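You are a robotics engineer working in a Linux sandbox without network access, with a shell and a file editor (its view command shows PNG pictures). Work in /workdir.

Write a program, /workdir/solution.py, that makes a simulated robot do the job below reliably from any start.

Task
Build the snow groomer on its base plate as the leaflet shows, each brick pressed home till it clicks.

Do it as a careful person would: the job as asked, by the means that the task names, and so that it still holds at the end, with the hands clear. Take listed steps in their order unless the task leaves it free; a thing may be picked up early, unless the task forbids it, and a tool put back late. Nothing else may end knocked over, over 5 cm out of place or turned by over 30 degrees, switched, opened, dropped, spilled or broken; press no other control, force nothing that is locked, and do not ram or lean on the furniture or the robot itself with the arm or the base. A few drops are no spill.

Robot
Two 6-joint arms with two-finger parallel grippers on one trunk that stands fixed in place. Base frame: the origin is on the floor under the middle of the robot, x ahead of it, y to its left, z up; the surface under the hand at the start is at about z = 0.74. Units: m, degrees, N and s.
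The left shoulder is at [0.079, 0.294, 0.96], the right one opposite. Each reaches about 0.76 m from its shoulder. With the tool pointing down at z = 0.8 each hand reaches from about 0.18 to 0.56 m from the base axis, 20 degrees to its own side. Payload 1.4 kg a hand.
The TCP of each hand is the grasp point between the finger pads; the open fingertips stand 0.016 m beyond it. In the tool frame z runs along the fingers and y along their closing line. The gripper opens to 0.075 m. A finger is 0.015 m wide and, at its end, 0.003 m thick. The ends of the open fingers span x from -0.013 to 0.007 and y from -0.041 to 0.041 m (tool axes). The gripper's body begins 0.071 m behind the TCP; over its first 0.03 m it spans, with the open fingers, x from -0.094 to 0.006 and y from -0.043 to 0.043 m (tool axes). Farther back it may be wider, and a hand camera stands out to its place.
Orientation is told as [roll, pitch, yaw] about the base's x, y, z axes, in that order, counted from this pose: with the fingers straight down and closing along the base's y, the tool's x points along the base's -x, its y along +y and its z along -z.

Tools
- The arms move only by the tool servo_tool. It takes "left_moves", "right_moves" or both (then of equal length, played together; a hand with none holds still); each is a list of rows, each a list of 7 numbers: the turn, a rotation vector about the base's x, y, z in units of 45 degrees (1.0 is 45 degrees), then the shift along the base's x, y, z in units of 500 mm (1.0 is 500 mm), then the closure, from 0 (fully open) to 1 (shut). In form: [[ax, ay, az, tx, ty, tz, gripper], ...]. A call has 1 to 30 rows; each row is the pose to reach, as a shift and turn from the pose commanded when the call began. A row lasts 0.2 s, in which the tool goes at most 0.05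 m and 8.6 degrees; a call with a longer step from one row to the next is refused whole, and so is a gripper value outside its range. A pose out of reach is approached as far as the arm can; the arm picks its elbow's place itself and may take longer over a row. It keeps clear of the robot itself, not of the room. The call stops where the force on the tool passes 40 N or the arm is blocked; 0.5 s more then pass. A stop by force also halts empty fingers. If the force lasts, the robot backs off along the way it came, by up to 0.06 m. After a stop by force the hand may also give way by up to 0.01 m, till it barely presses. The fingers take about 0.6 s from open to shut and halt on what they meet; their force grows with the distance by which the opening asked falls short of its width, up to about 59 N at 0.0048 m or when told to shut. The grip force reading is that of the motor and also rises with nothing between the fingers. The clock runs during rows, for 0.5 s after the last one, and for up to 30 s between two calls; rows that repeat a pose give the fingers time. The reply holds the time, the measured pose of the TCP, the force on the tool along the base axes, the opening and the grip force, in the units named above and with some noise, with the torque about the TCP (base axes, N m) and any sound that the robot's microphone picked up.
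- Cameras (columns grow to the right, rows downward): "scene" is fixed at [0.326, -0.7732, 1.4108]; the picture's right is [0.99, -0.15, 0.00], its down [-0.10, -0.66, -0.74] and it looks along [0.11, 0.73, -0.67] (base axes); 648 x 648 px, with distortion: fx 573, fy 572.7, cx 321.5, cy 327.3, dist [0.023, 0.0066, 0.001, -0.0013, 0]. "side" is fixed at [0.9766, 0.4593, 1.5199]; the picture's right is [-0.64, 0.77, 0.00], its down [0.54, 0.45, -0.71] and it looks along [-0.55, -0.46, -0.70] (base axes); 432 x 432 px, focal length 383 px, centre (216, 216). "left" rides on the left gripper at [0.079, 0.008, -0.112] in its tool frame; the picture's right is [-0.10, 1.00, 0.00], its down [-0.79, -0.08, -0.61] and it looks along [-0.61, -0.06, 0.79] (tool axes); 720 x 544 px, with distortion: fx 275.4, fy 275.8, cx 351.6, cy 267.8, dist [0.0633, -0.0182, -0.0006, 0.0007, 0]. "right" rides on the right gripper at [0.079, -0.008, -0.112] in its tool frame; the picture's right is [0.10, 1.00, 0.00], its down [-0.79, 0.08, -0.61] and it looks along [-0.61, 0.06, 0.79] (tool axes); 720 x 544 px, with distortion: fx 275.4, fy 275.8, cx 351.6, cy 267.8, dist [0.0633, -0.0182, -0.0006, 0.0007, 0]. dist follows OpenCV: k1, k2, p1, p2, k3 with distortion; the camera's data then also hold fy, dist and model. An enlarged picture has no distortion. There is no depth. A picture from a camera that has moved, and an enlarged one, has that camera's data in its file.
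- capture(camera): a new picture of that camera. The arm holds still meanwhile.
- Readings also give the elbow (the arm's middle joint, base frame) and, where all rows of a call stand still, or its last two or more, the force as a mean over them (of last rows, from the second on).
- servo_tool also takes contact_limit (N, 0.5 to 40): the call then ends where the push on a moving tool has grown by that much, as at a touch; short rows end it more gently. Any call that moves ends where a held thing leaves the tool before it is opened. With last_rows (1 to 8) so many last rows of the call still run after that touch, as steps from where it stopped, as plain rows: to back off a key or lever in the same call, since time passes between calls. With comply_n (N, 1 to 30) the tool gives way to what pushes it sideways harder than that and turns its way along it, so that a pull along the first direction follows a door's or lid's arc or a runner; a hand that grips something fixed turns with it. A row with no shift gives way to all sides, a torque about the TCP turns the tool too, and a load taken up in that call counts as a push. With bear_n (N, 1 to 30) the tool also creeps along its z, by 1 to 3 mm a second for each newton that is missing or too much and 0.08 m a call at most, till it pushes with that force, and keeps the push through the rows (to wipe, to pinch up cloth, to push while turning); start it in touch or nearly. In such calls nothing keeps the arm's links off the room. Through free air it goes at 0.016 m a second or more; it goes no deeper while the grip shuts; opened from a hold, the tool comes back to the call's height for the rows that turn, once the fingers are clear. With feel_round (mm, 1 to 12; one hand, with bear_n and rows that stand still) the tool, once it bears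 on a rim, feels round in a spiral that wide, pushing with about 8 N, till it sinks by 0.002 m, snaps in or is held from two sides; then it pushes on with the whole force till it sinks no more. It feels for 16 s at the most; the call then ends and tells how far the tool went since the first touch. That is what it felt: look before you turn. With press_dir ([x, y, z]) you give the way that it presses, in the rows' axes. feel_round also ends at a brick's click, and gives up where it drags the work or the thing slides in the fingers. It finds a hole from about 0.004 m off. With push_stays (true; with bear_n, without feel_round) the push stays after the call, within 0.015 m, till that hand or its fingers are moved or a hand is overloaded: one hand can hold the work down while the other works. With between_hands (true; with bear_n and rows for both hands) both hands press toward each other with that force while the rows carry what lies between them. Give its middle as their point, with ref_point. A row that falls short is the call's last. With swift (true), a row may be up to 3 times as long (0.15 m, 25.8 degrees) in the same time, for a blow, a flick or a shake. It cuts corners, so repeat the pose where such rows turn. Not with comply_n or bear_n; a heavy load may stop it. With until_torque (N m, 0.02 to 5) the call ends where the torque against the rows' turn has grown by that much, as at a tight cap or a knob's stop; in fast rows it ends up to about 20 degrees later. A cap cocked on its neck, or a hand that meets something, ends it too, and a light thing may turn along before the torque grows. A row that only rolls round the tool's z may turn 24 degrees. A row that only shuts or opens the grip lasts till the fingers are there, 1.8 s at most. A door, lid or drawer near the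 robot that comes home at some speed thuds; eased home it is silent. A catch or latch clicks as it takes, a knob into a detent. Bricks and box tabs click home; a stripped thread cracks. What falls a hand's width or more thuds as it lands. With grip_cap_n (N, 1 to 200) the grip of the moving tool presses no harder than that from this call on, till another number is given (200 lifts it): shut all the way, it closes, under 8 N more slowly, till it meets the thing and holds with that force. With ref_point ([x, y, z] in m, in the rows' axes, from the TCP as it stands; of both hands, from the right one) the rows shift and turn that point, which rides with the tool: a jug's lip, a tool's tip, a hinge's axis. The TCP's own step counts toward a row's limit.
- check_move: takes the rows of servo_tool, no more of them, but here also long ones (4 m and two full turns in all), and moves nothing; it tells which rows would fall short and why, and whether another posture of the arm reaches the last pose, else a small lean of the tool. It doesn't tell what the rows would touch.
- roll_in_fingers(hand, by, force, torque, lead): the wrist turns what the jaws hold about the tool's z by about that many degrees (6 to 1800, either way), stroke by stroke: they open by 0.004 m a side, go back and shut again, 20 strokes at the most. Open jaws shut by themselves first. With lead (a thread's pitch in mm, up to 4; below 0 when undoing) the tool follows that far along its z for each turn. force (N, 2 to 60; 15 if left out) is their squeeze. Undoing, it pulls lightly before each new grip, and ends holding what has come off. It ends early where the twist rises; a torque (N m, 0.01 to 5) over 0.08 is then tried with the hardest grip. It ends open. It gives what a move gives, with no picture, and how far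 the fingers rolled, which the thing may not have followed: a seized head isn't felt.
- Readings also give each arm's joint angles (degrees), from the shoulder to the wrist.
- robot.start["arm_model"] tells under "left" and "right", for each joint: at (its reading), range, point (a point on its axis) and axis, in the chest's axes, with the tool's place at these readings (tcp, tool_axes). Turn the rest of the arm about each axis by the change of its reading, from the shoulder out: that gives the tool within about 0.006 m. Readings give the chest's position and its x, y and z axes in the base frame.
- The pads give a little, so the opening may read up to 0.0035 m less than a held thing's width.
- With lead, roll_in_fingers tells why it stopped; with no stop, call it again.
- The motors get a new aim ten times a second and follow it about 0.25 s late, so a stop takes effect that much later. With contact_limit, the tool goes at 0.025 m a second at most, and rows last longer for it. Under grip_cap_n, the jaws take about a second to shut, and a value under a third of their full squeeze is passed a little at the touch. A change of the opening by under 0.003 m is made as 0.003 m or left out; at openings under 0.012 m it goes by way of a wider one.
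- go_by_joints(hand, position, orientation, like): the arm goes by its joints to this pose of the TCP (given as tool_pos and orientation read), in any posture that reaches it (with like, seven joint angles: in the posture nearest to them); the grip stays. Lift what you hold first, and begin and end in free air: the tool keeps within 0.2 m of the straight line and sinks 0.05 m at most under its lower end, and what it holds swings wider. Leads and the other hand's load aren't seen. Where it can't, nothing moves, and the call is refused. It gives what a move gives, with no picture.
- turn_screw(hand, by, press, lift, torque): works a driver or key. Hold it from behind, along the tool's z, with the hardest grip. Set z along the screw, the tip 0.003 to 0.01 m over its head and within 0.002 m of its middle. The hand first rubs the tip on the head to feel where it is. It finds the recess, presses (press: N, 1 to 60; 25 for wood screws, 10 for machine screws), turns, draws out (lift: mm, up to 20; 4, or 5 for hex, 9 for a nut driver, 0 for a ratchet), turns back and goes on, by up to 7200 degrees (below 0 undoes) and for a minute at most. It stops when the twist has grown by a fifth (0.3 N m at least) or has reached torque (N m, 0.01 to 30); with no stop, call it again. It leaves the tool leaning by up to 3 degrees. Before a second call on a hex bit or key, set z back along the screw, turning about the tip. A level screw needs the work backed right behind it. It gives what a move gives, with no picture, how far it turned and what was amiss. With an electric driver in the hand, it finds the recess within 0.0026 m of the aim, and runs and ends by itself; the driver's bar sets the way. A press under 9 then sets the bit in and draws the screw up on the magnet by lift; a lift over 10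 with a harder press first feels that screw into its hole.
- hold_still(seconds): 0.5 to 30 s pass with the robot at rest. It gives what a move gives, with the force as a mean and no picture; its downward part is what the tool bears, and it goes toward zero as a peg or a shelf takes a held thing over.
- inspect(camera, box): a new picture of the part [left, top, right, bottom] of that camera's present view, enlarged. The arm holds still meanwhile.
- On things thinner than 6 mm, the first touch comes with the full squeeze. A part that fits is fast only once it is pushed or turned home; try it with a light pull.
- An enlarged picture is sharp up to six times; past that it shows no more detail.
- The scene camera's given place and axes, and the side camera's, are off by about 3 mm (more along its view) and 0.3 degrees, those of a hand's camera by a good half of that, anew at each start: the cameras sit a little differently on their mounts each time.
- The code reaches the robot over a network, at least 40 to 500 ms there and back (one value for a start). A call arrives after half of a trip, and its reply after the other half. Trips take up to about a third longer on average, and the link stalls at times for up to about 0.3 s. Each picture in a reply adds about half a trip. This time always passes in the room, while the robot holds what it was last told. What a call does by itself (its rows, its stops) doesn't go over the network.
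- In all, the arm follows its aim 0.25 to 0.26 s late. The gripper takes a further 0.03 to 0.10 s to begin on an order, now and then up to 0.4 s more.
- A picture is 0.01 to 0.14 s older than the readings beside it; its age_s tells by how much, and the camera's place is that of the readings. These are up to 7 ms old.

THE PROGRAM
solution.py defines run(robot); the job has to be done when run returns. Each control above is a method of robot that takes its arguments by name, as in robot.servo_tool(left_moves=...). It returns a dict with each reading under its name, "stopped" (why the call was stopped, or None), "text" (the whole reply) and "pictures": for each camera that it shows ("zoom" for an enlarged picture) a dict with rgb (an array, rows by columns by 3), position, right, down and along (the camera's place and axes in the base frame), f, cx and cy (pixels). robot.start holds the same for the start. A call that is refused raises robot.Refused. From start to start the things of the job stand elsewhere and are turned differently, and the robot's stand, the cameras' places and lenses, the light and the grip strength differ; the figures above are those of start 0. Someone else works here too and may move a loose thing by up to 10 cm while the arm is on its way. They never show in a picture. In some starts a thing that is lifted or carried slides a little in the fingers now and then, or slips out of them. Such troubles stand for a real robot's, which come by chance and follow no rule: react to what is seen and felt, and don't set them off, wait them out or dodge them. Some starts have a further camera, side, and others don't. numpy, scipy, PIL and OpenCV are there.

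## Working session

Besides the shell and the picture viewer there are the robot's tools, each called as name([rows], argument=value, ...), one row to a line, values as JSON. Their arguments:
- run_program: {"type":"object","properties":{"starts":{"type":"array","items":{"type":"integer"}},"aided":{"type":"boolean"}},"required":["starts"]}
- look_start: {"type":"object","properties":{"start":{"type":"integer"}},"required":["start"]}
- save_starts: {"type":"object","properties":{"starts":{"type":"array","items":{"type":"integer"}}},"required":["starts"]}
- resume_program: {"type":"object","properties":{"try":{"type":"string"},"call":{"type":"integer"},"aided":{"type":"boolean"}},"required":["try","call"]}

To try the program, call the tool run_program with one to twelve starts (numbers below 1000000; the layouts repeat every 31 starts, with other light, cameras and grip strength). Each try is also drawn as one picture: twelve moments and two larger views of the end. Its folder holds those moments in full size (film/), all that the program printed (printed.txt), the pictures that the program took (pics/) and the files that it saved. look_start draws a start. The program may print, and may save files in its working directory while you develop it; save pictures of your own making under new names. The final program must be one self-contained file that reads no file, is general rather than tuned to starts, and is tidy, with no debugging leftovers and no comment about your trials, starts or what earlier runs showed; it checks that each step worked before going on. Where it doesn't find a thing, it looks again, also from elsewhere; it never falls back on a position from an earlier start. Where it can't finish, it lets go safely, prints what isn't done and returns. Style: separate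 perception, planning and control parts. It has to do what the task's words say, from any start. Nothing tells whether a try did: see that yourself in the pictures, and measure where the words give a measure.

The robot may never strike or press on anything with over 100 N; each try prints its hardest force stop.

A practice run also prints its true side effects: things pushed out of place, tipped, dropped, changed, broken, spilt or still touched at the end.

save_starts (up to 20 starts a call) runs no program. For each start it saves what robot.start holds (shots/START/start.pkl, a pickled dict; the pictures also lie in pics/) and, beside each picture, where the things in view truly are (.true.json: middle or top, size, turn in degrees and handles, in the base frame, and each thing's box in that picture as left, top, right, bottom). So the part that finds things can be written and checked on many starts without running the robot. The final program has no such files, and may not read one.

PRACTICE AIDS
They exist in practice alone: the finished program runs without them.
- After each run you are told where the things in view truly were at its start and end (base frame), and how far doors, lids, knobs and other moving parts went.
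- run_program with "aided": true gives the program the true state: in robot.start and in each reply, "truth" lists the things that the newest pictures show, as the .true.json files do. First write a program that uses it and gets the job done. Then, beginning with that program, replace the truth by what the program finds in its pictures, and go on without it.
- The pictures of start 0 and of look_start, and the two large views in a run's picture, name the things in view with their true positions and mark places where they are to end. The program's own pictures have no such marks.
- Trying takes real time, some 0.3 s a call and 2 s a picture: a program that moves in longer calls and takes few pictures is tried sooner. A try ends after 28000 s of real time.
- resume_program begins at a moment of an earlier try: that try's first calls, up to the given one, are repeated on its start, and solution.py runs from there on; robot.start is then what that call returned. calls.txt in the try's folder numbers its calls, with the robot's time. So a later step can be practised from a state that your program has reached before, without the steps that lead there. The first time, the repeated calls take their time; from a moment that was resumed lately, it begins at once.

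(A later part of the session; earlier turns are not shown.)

```bash
cd /workdir; cat src/h_arm.py src/j_job.py
```

```text
# ======================================================================================
# Control: moving and looking with one arm
# ======================================================================================

class Mishap(Exception):
    """A step went wrong; what the world no longer knows has been struck from it."""


class OutOfReach(Mishap):
    """A closer look has shown that the step can't be taken as planned."""


class Link:
    """Passes calls to the robot and keeps its newest readings."""

    def __init__(self, robot):
        self.robot, self.readings = robot, dict(robot.start)
        self.clicks = self.pops = 0     # a brick clicks as it goes home and pops if it comes loose again

    @property
    def bricks_home(self):
        return self.clicks - self.pops

    def call(self, name, **arguments):
        try:
            reply = getattr(self.robot, name)(**arguments)
        except self.robot.Refused as refusal:
            raise Mishap(f"the robot refused a call: {refusal}") from None
        self.readings.update(reply)
        heard = str(reply.get("heard", ""))
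        self.clicks += heard.count("click")
        self.pops += heard.count("pop")
        return reply


def zoom_box(view, points, least, most_zoom=5.5):
    """A box of the view's proportions round these points, no smaller than `least` pixels across."""
    pixels = view.project(points).clip(0, view.size)
    low, high = pixels.min(0), pixels.max(0)
    share = np.clip(max(((high - low) / view.size).max(), least / view.size[0]), 1 / most_zoom, 1)
    half = view.size * share / 2
    middle = np.clip((low + high) / 2, half, view.size - half)
    return [int(round(edge)) for edge in np.r_[middle - half, middle + half]]


class Camera:
    def __init__(self, link, name):
        self.link, self.name = link, name
        self.lens = View(link.readings["pictures"][name])

    def look(self, points=None, least=0):
        """A new picture, enlarged round the points if any are given."""
        if points is None:
            return View(self.link.call("capture", camera=self.name)["pictures"][self.name])
        box = zoom_box(self.lens, points, least)
        return View(self.link.call("inspect", camera=self.name, box=box)["pictures"]["zoom"])


class Arm(Camera):
    """One arm and its camera. Poses given to it and told by it are true ones, as far as its errors are known."""

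    ROW_SHIFT, ROW_TURN = 0.04, np.radians(7.5)
    STIFFNESS = np.array([300, 300, 200, 12, 12, 12])       # of the joints' motors, N m to a radian

    def __init__(self, link, name):
        super().__init__(link, name)
        kinematics = Kinematics(link.readings["arm_model"][name], np.array(link.readings["chest position"]))
        self.model = ArmModel(kinematics, inv(self.read) @ self.lens.told)
        self.closure = 0.0

    def __repr__(self):
        return self.name + " hand"

    def reading(self, what):
        return self.link.readings[f"{self.name}_{what}"]

    @property
    def read(self):
        rotation = Rotation.from_euler("xyz", self.reading("orientation"), degrees=True).as_matrix()
        return frame(self.reading("tool_pos"), rotation @ TOOL_DOWN)

    @property
    def q(self):
        return np.radians(self.reading("joint angles"))[self.model.kinematics.used]

    @property
    def opening(self):
        return float(self.reading("opening"))

    @property
    def force(self):
        return np.array(self.reading("contact_force"))

    @property
    def pose(self):
        return self.model.correction(self.q) @ self.read

    def as_read(self, pose):
        """What the readings will tell when the hand truly has this pose."""
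        q = self.model.joints(pose)
        return inv(self.model.correction(self.q if np.isnan(q).any() else q)) @ pose

    def play(self, reads, **options):
        """Sends a list of read poses as the rows of one call."""
        now = self.read
        rows = [[*(np.degrees(rotvec(p[:3, :3] @ now[:3, :3].T)) / 45), *((p - now)[:3, 3] / 0.5), self.closure]
                for p in reads]
        return self.link.call("servo_tool", **{self.name + "_moves": np.array(rows).tolist()}, **options)

    def rows_through(self, reads, row_shift):
        rows, start = [], self.read
        for goal in reads:
            distance, angle = gap(start, goal)
            count = int(np.ceil(max(distance / row_shift, angle / self.ROW_TURN, 1e-9)))
            rows += [between(start, goal, k / count) for k in range(1, count + 1)]
            start = goal
        return rows

    def move(self, *goals, row_shift=ROW_SHIFT, **options):
        """Goes through the poses in straight lines; ends early where a call is stopped."""
        rows = self.rows_through([self.as_read(goal) for goal in goals], row_shift)
        while True:
            reply = self.play(rows[:30], **options)
            if len(rows) <= 30 or reply["stopped"] or "out of reach" in reply["text"]:
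                return reply
            rows = self.rows_through(rows[30:], row_shift * 1.01)

    def bear(self, force, rows, **options):
        """Creeps down, for so many rows, till it pushes with that force."""
        return self.play([self.read] * rows, bear_n=force, press_dir=(-UP).tolist(), **options)

    def press(self, force, point):
        """Pushes straight down through a point with about that force, while the hand rests on something.

        The motors are soft, so each joint is sent ahead by as much as its share of the load makes it give."""
        kinematics, q, push = self.model.kinematics, self.q, -force * UP
        torque = -np.array(self.reading("wrist_torque"))
        exerted = np.r_[-max(self.force[2], 0) * UP, torque]
        wanted = np.r_[push, torque + 0.8 * (np.cross(point - self.pose[:3, 3], push) - torque)]
        old, new = (q + kinematics.torques(q, wrench) / self.STIFFNESS for wrench in (exerted, wanted))
        step = displacement(kinematics.forward(old), kinematics.forward(new))
        count = max(4, int(np.linalg.norm(step[3:]) / self.ROW_TURN) + 1)
        return self.play([displaced(self.read, step * min(k / count, 1)) for k in range(1, count + 3)])

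    def set_opening(self, opening):
        """The opening that the next rows will ask for."""
        self.closure = float(np.clip(1 - opening / OPEN, 0, 1))

    def grip(self, opening, **options):
        self.set_opening(opening)
        return self.play([self.read], **options)

    def placed(self, view):
        """Puts a view of this hand's camera where it truly was."""
        view.tool = self.model.correction(view.q) @ view.read
        view.pose, view.leeway = view.tool @ self.model.true_mount, self.model.leeway
        return view

    def mounted(self, view):
        """Places a new view and marks what the hand hides in it."""
        mount = self.model.true_mount
        view.q, view.read = self.q, view.told @ inv(self.model.mount)
        self.placed(view)
        view.blockers = [hull_planes(apply(inv(mount), block)) for block in hand_blocks(self.opening, 0.001)]
        view.hand_mask = np.any([silhouette(view, apply(view.tool, block))
                                 for block in hand_blocks(self.opening, 0.004)], axis=0)
        return view

    def look(self, points=None, least=0):
        self.lens.pose = self.pose @ self.model.true_mount
        return self.mounted(super().look(points, least))


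# ======================================================================================
# The job
# ======================================================================================

class Job:
    PATIENCE = 16       # mishaps before it gives up

    def __init__(self, robot):
        link = Link(robot)
        self.world = World()
        self.hands = [Hand(link, name, self.world) for name in ("right", "left")]
        self.fixed = [Camera(link, name) for name in ("scene", "side") if name in robot.start["pictures"]]
        self.planner = Planner([hand.model for hand in self.hands], self.world)
        self.active = self.hands[0]
        self.given_up = 0       # clicks that are missing in spite of pressing

    def use(self, hand):
        """Gives the table to one hand, or to none."""
        for other in self.hands:
            if other is not hand:
                other.park()
        self.active = hand or self.active
        return hand

    def calibrate(self):
        """Each hand looks at the plate from several postures, which tells where it truly is for given readings."""
        world, sightings = self.world, []

        def sight(hand, pose, wides):
            hand.go(pose, 0.06)
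            wides.append(hand.look())
            found = find_plate(hand, wides[-1], world)
            if found:
                plate, view = found
                sightings.append(Sighting(hand.model, view.q, view.read, inv(view.pose) @ plate))
                world.plate = calibrate(sightings)
                world.table = world.plate[2, 3]
            return found

        views = [camera.lens for camera in self.fixed]
        for hand in self.hands:
            self.use(hand)
            wides, inward = [], -np.sign(hand.model.base[1])
            if not any(sight(hand, stance(hand.model, inward * azimuth, radius, 0.3, 25), wides)
                       for azimuth, radius in ((0, 0.22), (20, 0.3), (35, 0.36), (-15, 0.36))):
                raise Mishap(f"the {hand} finds no base plate")
            for pose in calibration_poses(hand.model, world.plate, 5):
                sight(hand, pose, wides)
            hand.model.tips = find_fingertips(wides, hand.model.mount, hand.opening)
            world.plate = calibrate(sightings)
            hand.model.leeway = np.array([0.03, 0.03, 0.01, 0.02, 0.02, 0.2])
            self.look_round(hand, stance(hand.model, 0, 0.22, 0.32, 22), own_side=True)
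            views += map(hand.placed, wides)
        if scatter(sightings, world.plate) > 0.005:
            raise Mishap("the sightings of the base plate don't agree")
        return views

    def compare_shades(self, views):
        """Glare and shadows mislead in any one view, so black, grey and white are told apart over many."""
        for view in views:
            for brick, shade in shades_in(view, self.world.lookalikes(), self.world.table).items():
                brick.shades.append(shade)
        self.world.name_by_shade()

    def look_round(self, camera, pose=None, own_side=False):
        """Brings the world up to date with what one camera sees."""
        world = self.world
        self.use(None if pose is None else camera)
        if pose is not None:
            camera.go(pose, 0.04)
        wide = camera.look()
        colours = Colours(wide, world.table)
        world.mat.add(wide, colours, world.table)
        if world.plate_lost:
            found = find_plate(camera, wide, world)
            if not found:
                return
            world.plate, world.plate_lost, self.planner.site = world.level(found[0]), False, None
        world.loose[:] = [brick for brick in world.loose if not is_gone(wide, colours, brick.shape, brick.pose)]
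        finds = find_bricks(camera, wide, colours, world, lambda spot: not own_side or spot[1] * camera.model.base[1] > -0.005)
        world.add(finds)

    def take_stock(self):
        """Looks from one place after another till the plate and all bricks that are still needed are found."""
        hands = sorted(self.hands, key=lambda hand: hand is not self.active)
        places = [(hand, stance(hand.model, 0, 0.22, 0.32, 22)) for hand in hands] + [(camera, None) for camera in self.fixed]
        places += [(hand, stance(hand.model, -np.sign(hand.model.base[1]) * azimuth, radius, height, tilt))
                   for radius, height, tilt in ((0.38, 0.24, 35), (0.24, 0.18, 5), (0.48, 0.16, 40))
                   for hand in hands for azimuth in (25, -5, -30)]
        for camera, pose in places:
            self.look_round(camera, pose)
            if not self.world.plate_lost and not self.world.missing():
                return

    def seek_dropped(self):
        """Looks for a brick that got away near where it last was."""
        world, hand = self.world, self.active
        brick = world.dropped.pop()
        hand.set_opening(OPEN)
        hand.rise(0.03)
        view = hand.look(apply(brick.pose, box_points((-0.07, -0.07, -0.04), (0.07, 0.07, 0))), 200)
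        for find in find_strays(view, brick.shape, brick.pose, world):
            if world.bears(brick.shape, find.pose):
                world.place(brick, find.pose)
                world.loose.append(brick)
                return

    def hand_for(self, hold):
        return self.use(next(hand for hand in self.hands if hand.model is hold.arm))

    def carry_out(self, step):
        hand = self.hand_for(step.hold)
        if step.brick is None:
            hand.drag(step.hold.grasp, step.goal)
            return
        hand.pick(step.brick, step.hold.grasp)
        if step.seat:
            Insertion(hand, step.seat, step.goal).run()
        else:
            self.put(hand, step.goal)

    def put(self, hand, goal):
        try:
            hand.put(goal)
        except Mishap:
            if hand.load:
                self.planner.bad_spots = np.r_[self.planner.bad_spots, [goal[:3, 3]]]
            raise

    def set_aside(self, hand):
        load = hand.load
        grasp = replace(load.grasp, pose=inv(load.held), approach=inv(load.held))
        load.brick.pose = self.world.level(hand.pose @ load.held)
        step = self.planner.set_aside(load.brick, Hold(0, hand.model, grasp))
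        if not step:
            raise Mishap(f"there is no room for the {load.brick.shape}")
        self.put(self.use(hand), step.goal)

    def press_home(self):
        """Presses on the newest brick and, if one has come loose, on the others too, till no click is missing."""
        built, link = self.world.built, self.active.link
        for seat in built[::-1] if link.pops or self.given_up else built[-1:]:
            for hold in self.planner.tamps(seat):
                if self.active.unclicked > 0:
                    self.hand_for(hold).tamp(hold.grasp)
            if self.active.unclicked > self.given_up and seat is built[-1]:
                self.active.check_seat(seat)
        self.given_up = max(self.active.unclicked, 0)

    def look_closer(self):
        """Makes sure of where the bricks for the next seat are; from afar they may seem out of reach."""
        for brick in [b for b in self.world.loose if b.shape is self.world.to_build()[0].shape]:
            hand = min(self.hands, key=lambda hand: np.linalg.norm(brick.pose[:2, 3] - hand.model.base))
            x, y = brick.pose[:2, 3] - hand.model.base
            self.use(hand).set_opening(OPEN)
            hand.go(stance(hand.model, np.degrees(np.arctan2(y, x)), np.clip(np.hypot(x, y) - 0.12, 0.25, 0.58), 0.11, 40))
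            hand.locate_brick(brick, brick.pose, 0.02)

    def recover(self, doubt):
        """Frees the hands and makes sure of where things are."""
        world = self.world
        if world.plate_lost:
            self.take_stock()
        for hand in self.hands:
            if hand.load:
                self.set_aside(hand)
        while world.dropped:
            self.seek_dropped()
        if doubt or any(seat.shape in world.missing() for seat in world.to_build()[:1]):
            self.take_stock()

    def plan(self):
        step = self.planner.next_step()
        if step is None:
            self.look_closer()
            step = self.planner.next_step()
        if step is None:
            self.world.loose[:] = [brick for brick in self.world.loose if not brick.astray]
        return step

    def build(self):
        world, doubt, mishaps, dead_ends = self.world, False, 0, 0
        for _ in range(150):
            step = None
            try:
                self.recover(doubt)
                doubt = False
                self.given_up = min(self.given_up, max(self.active.unclicked, 0))
                if self.active.unclicked > (self.given_up if world.to_build() else 0):
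                    self.press_home()
                if not world.to_build():
                    return
                step = self.plan()
                dead_ends = dead_ends + 1 if step is None else 0
                if step is None:
                    raise Mishap("no way on is seen")
                self.carry_out(step)
            except Mishap as mishap:
                print(mishap)
                doubt, mishaps = not isinstance(mishap, OutOfReach), mishaps + 1
                if step:
                    self.planner.shun(step)
                if mishaps > self.PATIENCE or dead_ends > 1:
                    return

    def prepare(self):
        for _ in range(3):
            try:
                views = self.calibrate()
                if self.world.missing():
                    self.take_stock()
                self.compare_shades(views)
                return True
            except Mishap as mishap:
                print(mishap)
        return False

    def finish(self):
        """Frees the hands, takes them away and tells what isn't done."""
        for hand in self.hands:
            try:
                if hand.load:
                    hand.lower(raised(hand.pose, self.world.table - (hand.pose @ hand.load.held)[2, 3]), 0)
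                    hand.put_down()
                hand.park()
            except Mishap as mishap:
                print(mishap)
        for seat in self.world.to_build():
            print(f"not done: the {seat.shape} of step {seat.step}")
        if self.active.unclicked > 0:
            print(f"not done: {self.active.unclicked} of the bricks on the plate didn't click")

    def run(self):
        if self.prepare():
            self.build()
        self.finish()


def run(robot):
    Job(robot).run()
```

```bash
cd /workdir; cat src/i_work.py
```

```text
# ======================================================================================
# Control: taking, setting down and pressing home
# ======================================================================================

FIRM, HARD = (18, 30), (36, 46)     # steps of a push, N; the robot's own limit cuts the last one short


@dataclass
class Load:
    brick: Brick
    grasp: Grasp
    held: np.ndarray        # the brick's pose in the tool's frame
    score: float = 1.0
    seen: bool = True


class Hand(Arm):
    """An arm with its skills. Each looks before it acts, checks the outcome and raises Mishap if that is wrong."""

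    def __init__(self, link, name, world):
        super().__init__(link, name)
        self.world, self.load, self.parked = world, None, False

    def hold(self, load):
        self.load, self.world.in_hand = load, load and load.brick

    def mounted(self, view):
        view = super().mounted(view)
        if self.load:
            view.hand_mask |= covered(view, [(self.load.brick.shape, view.tool @ self.load.held)], 0.003)
        return view

    # ---- getting about

    def checked(self, reply):
        if self.load and ("left the tool" in reply["text"] or self.opening < self.load.grasp.width - 0.006):
            brick = self.load.brick
            brick.pose = self.pose @ self.load.held
            self.world.dropped.append(brick)
            self.hold(None)
            raise Mishap(f"the {brick.shape} slipped out of the {self}")
        return reply

    def go(self, goal, over=0.012):
        """Goes up, across and down to the goal, clear of all known things."""
        points = hand_points(0.03, OPEN)
        if self.load:
            points = np.r_[points, apply(self.load.held, footing(self.load.brick.shape))]
        self.parked = False
        poses = route(self.model, self.pose, goal, points, self.world, over)
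        if self.checked(self.move(*poses, row_shift=0.026 if self.load else self.ROW_SHIFT))["stopped"]:
            raise Mishap(f"the {self} was stopped on its way")

    def park(self):
        if not self.parked:
            self.go(stance(self.model, 25 * np.sign(self.model.base[1]), 0.24, 0.26, 15), 0.04)
            self.parked = True

    def rise(self, height):
        """Goes straight up. What is left of a push takes up part of the way, so it goes on till it is there."""
        goal = within_reach(self.model, raised(self.pose, height))
        for _ in range(5):
            self.checked(self.move(goal, row_shift=0.015))
            if (goal - self.pose)[2, 3] < 0.003:
                break

    def ease(self, point):
        """Takes a push through that point off, down to a light touch."""
        for _ in range(4):
            self.checked(self.press(max(4, self.force[2] - 24), point))
            if self.force[2] < 7:
                break

    def lower(self, goal, short):
        """Goes down to the goal gently; tells whether something held it up by more than `short`."""
        for limit in (10, 18):
            if not self.checked(self.move(goal, row_shift=0.005, contact_limit=limit))["stopped"] or self.force[2] > 6:
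                break
        return (self.pose - goal)[2, 3] > short

    # ---- taking

    def aim(self, pose, grasp, locate):
        """Hovers over a thing till a look confirms where it is; returns its pose as this hand sees it."""
        over = 0.016 if grasp.touch else 0.028
        self.set_opening(grasp.opening)
        self.go(raised(pose @ grasp.approach, over + 0.008))
        for span in (0.016, 0.005, 0.004):
            pose = locate(pose, span)
            if reach_margin(self.model, pose @ grasp.approach) < 0.5:
                raise OutOfReach(f"the {self} doesn't reach far enough")
            hover = raised(pose @ grasp.approach, over)
            if span < 0.01 and np.linalg.norm((hover - self.pose)[:2, 3]) < 0.003:
                break
            self.move(hover)
        return pose

    def straddle(self, pose, grasp, locate):
        """Sets the fingertips down on the face beside two rows of studs; returns the thing's pose then."""
        target = pose @ grasp.approach
        self.move(raised(target, -0.0025), row_shift=0.005)
        for _ in range(6):
            pose = locate(pose, 0.004)
            target = pose @ grasp.approach
            miss = (self.pose - target)[:3, 3]
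            if miss[2] < 0.0012 and abs(miss @ target[:3, 1]) < 0.0022 and np.linalg.norm(miss[:2]) < 0.003:
                return pose
            target = shifted(target, miss * [0.3, 0.3, 0])
            self.move(raised(self.pose, 0.01), raised(target, 0.01), raised(target, -0.0025), row_shift=0.005)
        self.rise(0.03)
        raise Mishap(f"the {self} doesn't get its fingertips down beside the studs")

    def take(self, pose, grasp, locate):
        """Shuts the fingers on a thing that `locate` finds near this pose; returns its pose in the tool's frame."""
        pose = self.aim(pose, grasp, locate)
        if grasp.touch:
            pose = self.straddle(pose, grasp, locate)
        elif self.lower(pose @ grasp.approach, 0.0045):
            self.rise(0.03)
            raise Mishap(f"the {self} touched something on its way down")
        self.grip(0)
        width = self.opening
        if not -0.0042 < width - grasp.width < 0.002:
            self.grip(grasp.opening)
            self.rise(0.035)
            raise Mishap(f"the {self} shut at {width * 1000:.0f} mm instead of {grasp.width * 1000:.0f} mm")
        held = inv(self.pose) @ pose @ grasp.approach @ inv(grasp.pose)
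        held[1, 3] = inv(grasp.pose)[1, 3]
        return held

    def locate_brick(self, brick, pose, span):
        """Looks for a loose brick within `span` of this pose; returns its pose as this hand sees it."""
        world, shape = self.world, brick.shape
        view = self.look(apply(pose, shape.outline * (1 + (span + 0.004) / shape.half.min() * np.r_[1, 1, 0])), 150)
        pose, score = fit_near(view, shape, pose, span, world.things(brick))
        if score < 0.45:
            world.loose.remove(brick)
            raise Mishap(f"the {shape} isn't where it was")
        world.place(brick, pose)
        return pose

    def pick(self, brick, grasp):
        held = self.take(brick.pose, grasp, functools.partial(self.locate_brick, brick))
        self.world.loose.remove(brick)
        self.hold(Load(brick, grasp, held))
        self.rise(0.03)
        self.measure_load()

    def measure_load(self):
        """Measures how the brick sits in the fingers. Only a close view tells its distance well."""
        load = self.load
        view = self.look(apply(self.pose @ load.held, load.brick.shape.outline * 1.3))
        held, score = fit_held(view, load.brick.shape, load.held, load.score)
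        load.seen = score > 0.35
        if load.seen:
            load.held, load.score = held, score

    def look_at_load(self, more):
        """A view of the brick in the fingers and of further points; it is measured anew if it has slid."""
        load = self.load
        view = self.look(np.r_[apply(self.pose @ load.held, load.brick.shape.outline * 1.3), more], 150)
        if not (load.seen and sits_as_before(view, load.brick.shape, load.held)):
            self.measure_load()
        return view

    # ---- setting down

    def let_go(self, opening):
        """Opens while it still pushes lightly, so that the fingers don't prise up what they held."""
        self.hold(None)
        self.grip(opening)
        if self.opening < opening - 0.002:
            self.grip(self.opening)         # fingers that strain against studs would lift the plate
        self.rise(0.042)

    def put_down(self):
        load = self.load
        self.checked(self.bear(4, 7))
        self.world.place(load.brick, self.pose @ load.held)
        self.world.loose.append(load.brick)
        self.let_go(load.grasp.opening)

    def put(self, goal):
        self.go(raised(goal, 0.03) @ inv(self.load.held))
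        self.measure_load()
        if self.lower(goal @ inv(self.load.held), 0.01):
            self.rise(0.03)
            raise Mishap(f"something is in the way of the {self.load.brick.shape}")
        self.put_down()

    # ---- the plate

    def locate_plate(self, guesses, span, view=None, others=()):
        world = self.world
        view = view or self.look(apply(guesses[0], BASE_PLATE.corners * 1.2), 300)
        pose, score = fit_model(view, world.model(), guesses, [*others, *world.bricks()], span)
        world.plate_lost = score < (0.5 if span > 0.004 else 0.35)
        if world.plate_lost:
            raise Mishap("the base plate isn't where it was")
        world.plate = world.level(pose)
        return pose

    def track_plate(self, pose, span):
        return self.locate_plate([pose], 0.6 * span)

    def drag(self, grasp, goal):
        """Slides the plate over the mat by two rows of its studs."""
        world = self.world
        held = self.take(world.plate, grasp, self.track_plate)
        slack = inv(world.plate) @ self.pose @ held
        reply = self.move(*(plate_path(world.plate, goal, 9)[1:] @ slack @ inv(held)), row_shift=0.012)
        world.plate = world.level(self.pose @ held)
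        self.ease(self.pose[:3, 3])
        self.let_go(grasp.opening)
        self.locate_plate([world.plate], 0.008)
        if reply["stopped"]:
            raise Mishap("the base plate didn't slide all the way")

    # ---- the model

    @property
    def unclicked(self):
        return len(self.world.built) - self.link.bricks_home

    def tamp(self, poke):
        """Presses on the model's studs with the fingertips, harder and harder, till no click is missing."""
        target = self.aim(self.world.plate, poke, self.track_plate) @ poke.pose
        self.move(raised(target, -0.004), row_shift=0.005)
        tips = apply(self.pose, PAD)
        spot = tips[tips[:, 2] < tips[:, 2].min() + 0.002].mean(0)
        for force in FIRM + HARD:
            if self.unclicked > 0 and gap(self.pose, target)[0] < 0.018:
                self.press(force, spot)
        self.ease(spot)
        self.rise(0.04)

    def check_seat(self, seat):
        """Looks at the model. A brick that hasn't clicked and plainly isn't in its seat counts as loose again."""
        world = self.world
        view = self.look(apply(world.plate, BASE_PLATE.corners * 1.2), 300)
        plate = self.locate_plate([world.plate], 0.009, view)
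        others = [(shape, plate @ pose) for shape, pose in world.model(seat)] + world.bricks()
        pose = elsewhere(view, seat.shape, plate @ seat.pose, others)
        if pose is not None:
            world.built.remove(seat)
            world.dropped.append(Brick(seat.shape, pose))
            raise Mishap(f"the {seat.shape} isn't in its seat")


class Insertion:
    """Brings the brick in a hand over its place, lines it up by sight and presses it onto the studs."""

    HOVER = STUD_HEIGHT + 0.003
    NEAR, WIDE = 0.003, 0.009       # how far from where it is thought to be the plate is looked for
    LANDINGS, LOOKS = 10, 8

    def __init__(self, hand, seat, place):
        self.hand, self.world, self.seat, self.place = hand, hand.world, seat, place
        self.load, self.plate = hand.load, hand.world.plate
        self.touching, self.home_before = False, hand.link.bricks_home

    @property
    def clicked(self):
        return self.hand.link.bricks_home > self.home_before

    @property
    def brick(self):
        return self.hand.pose @ self.load.held

    def tool_for(self, shift):
        """The tool's pose with the brick shifted so from its place, in the plate's axes."""
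        return self.plate @ shifted(self.place, shift) @ inv(self.load.held)

    def measure(self, span=NEAR, along=False):
        """Looks at brick and plate in one picture; returns the brick's pose from its place.

        With `along`, the plate may have gone along with the brick."""
        reach, rim = (0.045, BASE_PLATE.half) if span == self.NEAR else (0.2, BASE_PLATE.half + 0.02)
        around = (self.place[:2, 3] + box_points((-reach, -reach), (reach, reach))).clip(-rim, rim)
        view = self.hand.look_at_load(apply(self.plate, np.c_[around, [THIN] * len(around)]))
        if not self.load.seen:
            raise Mishap(f"the {self.seat.shape} doesn't show in the {self.hand} as it should")
        brick, guesses = view.tool @ self.load.held, [self.plate]
        if self.touching and along:     # the arm bends under a push, so the brick tells the plate's height
            guesses = [raised(self.plate, (inv(self.plate @ self.place) @ brick)[2, 3] - STUD_HEIGHT)]
        if along:
            guesses.append(raised(brick, -0.001) @ inv(self.place))
        self.plate = self.hand.locate_plate(guesses, span, view, [(self.seat.shape, brick)])
        return inv(self.plate @ self.place) @ brick

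    def offset(self, error):
        """How far sideways this pose takes the brick's worst socket from its stud."""
        sockets = self.seat.shape.studs * [1, 1, 0]
        return np.linalg.norm((apply(error, sockets) - sockets)[:, :2], axis=1).max()

    def on_studs(self, error):
        return error[2, 3] < 0.0025 and self.offset(error) < 0.0009 or error[2, 3] < 0.0034 and self.offset(error) < 0.0006

    def finger_room(self, opening):
        return spare_room(built_before(self.seat), self.place @ inv(self.load.held), self.load.grasp, opening).min()

    def way_in(self):
        """The shift at which the brick is over its neighbours and clear of their walls."""
        blocks, foot = built_before(self.seat), apply(raised(self.place, self.HOVER), footing(self.seat.shape))
        asides = sorted(box_points((-0.003, -0.003), (0.003, 0.003), 0.0029), key=np.linalg.norm)
        aside = max(asides, key=lambda a: min(blocks.room(foot + np.r_[a, 0]).min().round(4), 0.0028))
        return np.r_[aside, self.HOVER + max(blocks.lift(foot, 0.012), 0)]

    def approach(self):
        hand, shift = self.hand, self.way_in()
        hand.go(self.tool_for(shift + UP * 0.013))
        self.measure(self.WIDE)
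        if self.finger_room(self.load.grasp.release) < -0.0015:
            raise Mishap(f"the {self.seat.shape} sits in the fingers so that they would meet the model")
        for _ in range(3):
            if shift[2] > self.HOVER + 0.004:
                hand.checked(hand.move(self.tool_for(shift + UP * 0.004), row_shift=0.006))
                self.measure()
            if not hand.lower(self.tool_for(np.r_[shift[:2], self.HOVER]), 0.0045):
                return
            hand.rise(0.014)
            self.measure(self.WIDE)
        hand.rise(0.03)
        raise Mishap(f"the {self.seat.shape} touches something on its way in")

    def correction(self, error, aside, out):
        """The move, in the axes of the brick's place, that makes up for what is amiss across the arm and in the turn.

        Small misses are left alone, since a joint that is stirred jumps; a small step wouldn't get through its play."""
        move, across = np.zeros(6), np.cross(UP, out)
        miss, turned = (error[:3, 3] - aside) @ across, rotvec(error)
        if abs(miss) > 0.0004:
            move[:3] = -across * np.sign(miss) * max(0.85 * abs(miss), 0.0006)
        if tilt_of(error) > np.radians(1.0):
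            move[3:5] = -0.85 * turned[:2]
        if self.offset(upright(0, 0, 0, turned[2])) > 0.0003:
            move[5] = -turned[2]
        return move

    def land(self, error, aside):
        """Lines the brick up over its studs, or `aside` of them, and sets it down.

        The hand hunts in and out round its command, so that way the mean of its readings counts, not the last."""
        hand, lead = self.hand, 0.0
        radial = unit(np.r_[self.brick[:2, 3] - hand.model.base, 0])
        out = unit(radial @ (self.plate @ self.place)[:3, :3] * [1, 1, 0])
        for look in range(1, self.LOOKS + 1):
            move, height = self.correction(error, aside, out), error[2, 3]
            self.touching = look == self.LOOKS or look > 1 and not move.any()
            move[:3] += out * (lead - (error[:3, 3] - aside) @ out)
            move[2] = (0 if self.touching else np.clip(height, self.HOVER - 0.001, self.HOVER + 0.002)) - height
            goal = self.plate @ self.place @ displaced(error, move) @ inv(self.load.held)
            if hand.model.margin(goal) < 0:
                self.touching = False
                raise OutOfReach(f"the {hand} doesn't reach the place of the {self.seat.shape}")
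            hand.checked(hand.move(goal, row_shift=0.004))
            if self.touching:
                return
            error = self.measure()
            lead = (lead + (hand.pose - goal)[:3, 3] @ radial) * look / (look + 1)

    def push(self, forces):
        for force in forces:
            if not self.clicked:
                self.hand.checked(self.hand.press(force, self.brick[:3, 3]))

    def press_in(self):
        """Presses the brick down where it is; tells whether it went onto its studs."""
        self.push(FIRM)
        if not self.clicked and not self.on_studs(self.measure(along=True)):
            return False
        self.push(HARD)
        return True

    def lift(self):
        """Lifts the brick off the studs' tops and returns its pose from its place."""
        self.hand.ease(self.brick[:3, 3])
        self.hand.rise(0.007)
        self.touching, self.plate = False, self.world.plate
        self.measure(self.WIDE, along=True)
        return self.measure()

    def engage(self):
        """Gets the brick's sockets onto the studs and pushes it down; tells whether that worked.

        If it keeps missing, the picture may mislead, so it is tried a little to all sides."""
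        error = self.measure()
        for count in range(self.LANDINGS):
            self.land(error, 0.0007 * (count > 3) * outward(np.float64(2.4 * count)))
            if self.press_in():
                return True
            error = self.lift()
            if error[2, 3] < 0.0035 and self.offset(error) < 0.002:     # it holds after all, and has lifted the plate
                self.touching = True
                self.hand.checked(self.hand.move(raised(self.hand.pose, -0.008 - error[2, 3]), row_shift=0.004))
                self.push(FIRM + HARD)
                return True
        return False

    def run(self):
        hand, grasp = self.hand, self.load.grasp
        self.approach()
        try:
            engaged = self.engage()
        except Mishap:
            if not (hand.load and self.touching):
                raise
            engaged = True      # it may hold on the studs, and lifting it would lift the plate
            self.push(FIRM)
        if not engaged:
            hand.rise(0.04)
            raise Mishap(f"the {self.seat.shape} doesn't go onto its studs")
        hand.ease(self.brick[:3, 3])
        self.world.plate = self.world.level(self.brick @ inv(self.place))
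        hand.let_go(grasp.opening if self.finger_room(grasp.opening) > 0 else grasp.release)
        self.world.built.append(self.seat)
        hand.locate_plate([self.world.plate], 0.009)
```

```bash
cd /workdir; cat dev/test_plan.py; cat dev/trace.py; cat dev/load.py; cat dev/build.sh; cat dev/show.sh; cat dev/stats.py; ps aux | grep python | head
```

```text
exec(open('/workdir/dev/load.py').read())
import sys,time;sys.path.insert(0,'/workdir/dev');import layouts
def setup(s,seed=0):
    d=layouts.start(s);rng=np.random.default_rng(seed+s);arms=[]
    for n in('left','right'):
        m=ArmModel(Kinematics(d['arm_model'][n],np.array(d['chest position'])),np.eye(4));m.adopt(ArmModel.USUAL+rng.normal(size=18)*ArmModel.SPREAD*.8);m.name=n;arms.append(m)
    w=World()
    for k,p in map(true_pose,layouts.truth(s)):
        if k is BASE_PLATE:w.plate=p
        else:w.loose.append(Brick(k,p))
    for c in d['pictures']:
        if c in('scene','side'):
            v=View(d['pictures'][c]);w.mat.add(v,Colours(v,.74),.74)
    return arms,w
def tilt(g): return round(np.degrees(np.arcsin(np.clip(-g.pose[2,0],-1,1))))
def draw(w,site=None,k=500):
    im=cv2.cvtColor((np.minimum(w.mat.inset*4000,120)+60*w.mat.seen).astype(np.uint8),cv2.COLOR_GRAY2BGR);im=cv2.resize(im,None,fx=k*Mat.CELL,fy=k*Mat.CELL)
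    for s,p in w.things()+([(BASE_PLATE,site)] if site is not None else []):
        P=((apply(p,s.corners)[:,:2]-WORK_AREA[0])*k)[:,::-1].astype(np.int32);cv2.polylines(im,[cv2.convexHull(P)],True,(0,0,255) if p is site else (0,255,255))
    return im[::-1,::-1]
if __name__=='__main__':
  ims=[]
  for s in map(int,sys.argv[1:]):
    arms,w=setup(s);P=Planner(arms,w);out=[];t=time.time();p0=w.plate
    for i in range(70):
        if not w.to_build():break
        st=P.next_step()
        if i==0: ims.append(draw(w,P.site,330));t1=time.time()-t
        if st is None: out.append('STUCK %s'%w.to_build()[0].shape);break
        g=st.hold.grasp;tag='%s%d%s%s'%(st.hold.arm.name[0],tilt(g),'s'*bool(g.width==STUD_PAIR),'k'*(not np.allclose(g.pose,g.approach)))
        if st.brick is None: w.plate=st.goal;out.append('DRAG'+tag)
        elif st.seat: w.loose.remove(st.brick);w.built.append(st.seat);out.append('['+tag.upper()+']')
        else: st.brick.pose=st.goal;out.append(tag)
    print(s,'t %.0f/%.0f'%(t1,time.time()-t),'n',len(out),'site r %.2f moved %.2f %.0f'%(P.distance(w.plate[:3,3]),gap(p0,w.plate)[0],np.degrees(wrap(gap(p0,w.plate)[1],np.pi))),' '.join(out),flush=True)
  while len(ims)%3:ims.append(ims[0]*0)
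  cv2.imwrite('view/a.png',np.vstack([np.hstack(ims[i:i+3]) for i in range(0,len(ims),3)]))


# ---- dev-only tracing (appended to the solution in practice builds)
import pickle, time, traceback, resource
TRACE = open('trace.txt', 'w') if __name__ != 'offline' else None
LOG = []
def say(*a):
    print('[%d]' % (len(LOG) - 1), *a, file=TRACE, flush=True)
def fmt(T, n=1): return ' '.join('%.*f' % (n, x) for x in np.r_[T[:3, 3] * 1e3, np.degrees(rotvec(T))])
def tilt_name(g): return '%d/%d%s%s' % (round(np.degrees(np.arcsin(np.clip(-g.pose[2, 0], -1, 1)))), round(g.width * 1e3), 't' * g.touch, 'k' * (not np.allclose(g.pose, g.approach)))
def wrap_method(cls, name, before=None, after=None):
    old = getattr(cls, name) if cls else globals()[name]
    def new(*a, **k):
        if before: before(*a, **k)
        r = old(*a, **k)
        if after: after(r, *a, **k)
        return r
    if cls: setattr(cls, name, new)
    else: globals()[name] = new
def _strip(r): return {k: ({c: {x: y for x, y in p.items() if x != 'rgb'} for c, p in v.items()} if k == 'pictures' else v) for k, v in r.items()}
def _logged(r, self, name, **a):
    LOG.append((name, a, _strip(r)))
    if len(LOG) % 100 == 0: pickle.dump(LOG, open('log.pkl', 'wb'))
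    extra = [x[:110] for x in r['text'].split('\n') if not x.startswith(('left_', 'right_', 'chest', 'time_s', 'right joints', 'left joints', 'taken', 'stops so far', 'stopped in')) and 'has an f, cx' not in x]
    if extra or r['stopped']: say('      ~', {k: v for k, v in a.items() if 'moves' not in k and k != 'press_dir'}, (r['stopped'] or '').split('hand): ')[-1].split('; the comm')[0].replace('the force on the tool changed by as much as was asked', 'contact'), *extra)
wrap_method(Link, '__init__', after=lambda r, self, robot: LOG.append(('start', {}, _strip(robot.start))))
wrap_method(Link, 'call', after=_logged)
wrap_method(Job, 'carry_out', before=lambda self, s: say('STEP', 'drag' if s.brick is None else ('BUILD ' if s.seat else 'relay ') + s.brick.shape.name, [h.name for h in self.hands if h.model is s.hold.arm][0], tilt_name(s.hold.grasp), 'cost %.1f' % s.cost, 'from', np.round((s.brick.pose if s.brick else self.world.plate)[:2, 3], 3), 'to', np.round(s.goal[:2, 3], 3), 't=%.0f' % self.hands[0].link.readings['time_s']))
wrap_method(None, 'fit_near', after=lambda r, view, shape, pose, span, others: say('   near %.2f' % r[1], fmt(inv(pose) @ r[0])))
wrap_method(None, 'fit_held', after=lambda r, view, shape, held, sure: say('   held %.2f' % r[1], fmt(inv(held) @ r[0])))
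_sc = [0]
wrap_method(None, 'fit_model', after=lambda r, view, parts, poses, others=(), span=.006: (_sc.__setitem__(0, r[1]), (span > .004 or r[1] < .6) and say('   model %.2f' % r[1], fmt(inv(poses[0]) @ r[0]))))
wrap_method(Insertion, 'measure', after=lambda r, self, span=0, along=0: say('   E' + 'w' * (span > .004), fmt(r), '| off %.2f' % (1e3 * self.offset(r)), 'sc %.2f %.2f' % (self.load.score, _sc[0]), 'F', *self.hand.force))
wrap_method(Arm, 'bear', after=lambda r, self, force, rows, **k: k and say('   feel', 'F', *self.force, 'dt %.1f' % (r['time_s'] - [x[2]['time_s'] for x in LOG[:-1] if 'time_s' in x[2]][-1])))
wrap_method(Arm, 'press', after=lambda r, self, force, point: say('   press %.0f' % force, 'F', *self.force, 'T', *self.reading('wrist_torque')))
wrap_method(Hand, 'take', after=lambda r, self, pose, grasp, locate: say('   shut %.1f' % (self.opening * 1e3), fmt(inv(grasp.pose) @ inv(r))))
wrap_method(Hand, 'tamp', before=lambda self, poke: say('TAMP', self.name, (poke.pose[:3, 3] * 1e3).round(), tilt_name(poke)), after=lambda r, self, poke: say('   short', self.unclicked))
wrap_method(None, 'elsewhere', after=lambda r, view, shape, pose, others: say('   seat', shape, r is not None and fmt(inv(pose) @ r)))
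wrap_method(None, 'scatter', after=lambda r, *a: say('   scatter %.1f' % (r * 1e3)))
wrap_method(None, 'find_strays', after=lambda r, view, shape, last, world: say('STRAY', shape, [('%.2f' % x.score, fmt(inv(last) @ x.pose), world.bears(shape, x.pose)) for x in r[:4]]))
wrap_method(Job, 'finish', after=lambda r, self: say('FINISH built', len(self.world.built), 'home', self.active.link.bricks_home, 't=%.0f' % self.active.link.readings['time_s'], 'plate', fmt(self.world.plate)))
wrap_method(Insertion, 'run', after=lambda r, self: say('   DONE short', len(self.world.built) - self.hand.link.bricks_home, 'q', np.degrees(self.hand.q).round()))
wrap_method(World, 'add', after=lambda r, self, finds: say('   found', ', '.join('%s %.2f/%.1f' % (f.shape.name.replace(' brick', ''), f.score, f.shade) for f in finds), '| missing', len(self.missing())))
wrap_method(Job, 'calibrate', after=lambda r, self: [say('CAL', h.name, np.degrees(h.model.values[:9]).round(1).tolist(), (h.model.values[9:] * 1e3).round(1).tolist(), 'tips', h.model.tips is not None, 'table %.4f' % self.world.table) for h in self.hands])
wrap_method(Job, 'compare_shades', after=lambda r, self, views: [say('SHADE', b.shape.colour, b.pose[:2, 3].round(2), '%.2f' % np.median(b.shades), *np.sort(b.shades).round(1)) for b in self.world.lookalikes()])
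wrap_method(Mishap, '__init__', before=lambda self, *a: say('MISHAP', *a))
_run = run
def run(robot):
    t = time.process_time()
    try:
        _run(robot)
    except Exception:
        say(traceback.format_exc()); raise
    finally:
        say('END cpu %.0f' % (time.process_time() - t), 'MB', resource.getrusage(0).ru_maxrss // 1000)
        pickle.dump(LOG, open('log.pkl', 'wb'))
import glob as _g
for _f in sorted(_g.glob('/workdir/src/*.py'))+['/workdir/dev/tools.py']:
    exec(compile(open(_f).read(),_f,'exec'))
np.set_printoptions(suppress=True,linewidth=200)
#!/bin/bash
# usage: build.sh [extra files...]   (src + extras -> solution.py)
cd /workdir; cat src/*.py "$@" > solution.py; python3 -m py_compile solution.py
#!/bin/bash
# usage: show.sh RUN_START [from [to]]  -- compact trace
f=$(ls -d /workdir/runs/$1*)/trace.txt
awk -F'[][]' -v a=${2:-0} -v b=${3:-99999} '$2+0>=a && $2+0<=b' $f | grep -v "${SKIP:-held 0.[6-9]\|model 0.[6-9]\|near 0.[6-9]}" | sed "s/  */ /g; s/~ {.bear_n[^}]*}/~/; s/it sank and bears again, or is held from two sides/SANK/; s/ T -\?[0-9][^d]*dt/ dt/; s/the \(left\|right\) tool went since the first touch/went/; s/ | off/ off/; s/ sc / s /" | cut -c1-${W:-130}
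# per-brick summary of insertions: offset before each landing, f = feel, numbers = force asked at the click
import sys,glob,re
tot=[]
for f in sorted(glob.glob('/workdir/runs/%s*/trace.txt'%sys.argv[1])):
    out=[];cur=None;off=None;landed=False;ask=None;pend=''
    for l in open(f):
        if 'STEP' in l or 'FINISH' in l:
            if cur is not None: out.append(cur)
            m=re.search(r'STEP BUILD (\w+) (\S+) (\w+).* (left|right) (\S+)',l);cur=m and '%s%s%s%s%s:'%(m[1][:2],m[2][:3],m[3][0],m[4][0].upper(),m[5].split('/')[0]);landed=False
        if cur is None: continue
        m=re.search(r'\sE(w?) .*off ([\d.]+)',l)
        if m: off=float(m[2])
        if ' ~ ' in l: pend+='*'*l.count('click')+'P'*l.count('pop')+'S'*('passed its limit' in l)
        m=re.search(r'press (\d+) F \S+ \S+ (\S+)',l)
        if m:
            if m[1]=='18' and not landed: cur+=' %.1f'%off;landed=True
            if int(m[1])<4: landed=False
            if pend: cur+='(%s)%s'%(m[1],pend);pend=''
        if ' feel ' in l: cur+='f'+pend;pend=''
        if 'TAMP' in l: cur+=' T';landed=True
        if 'MISHAP' in l: cur+=' !'
    print(f.split('/')[-2][4:],' | '.join(out))
agent    20495  0.0  0.0   4320  2612 ?        S    05:09   0:00 grep python
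```

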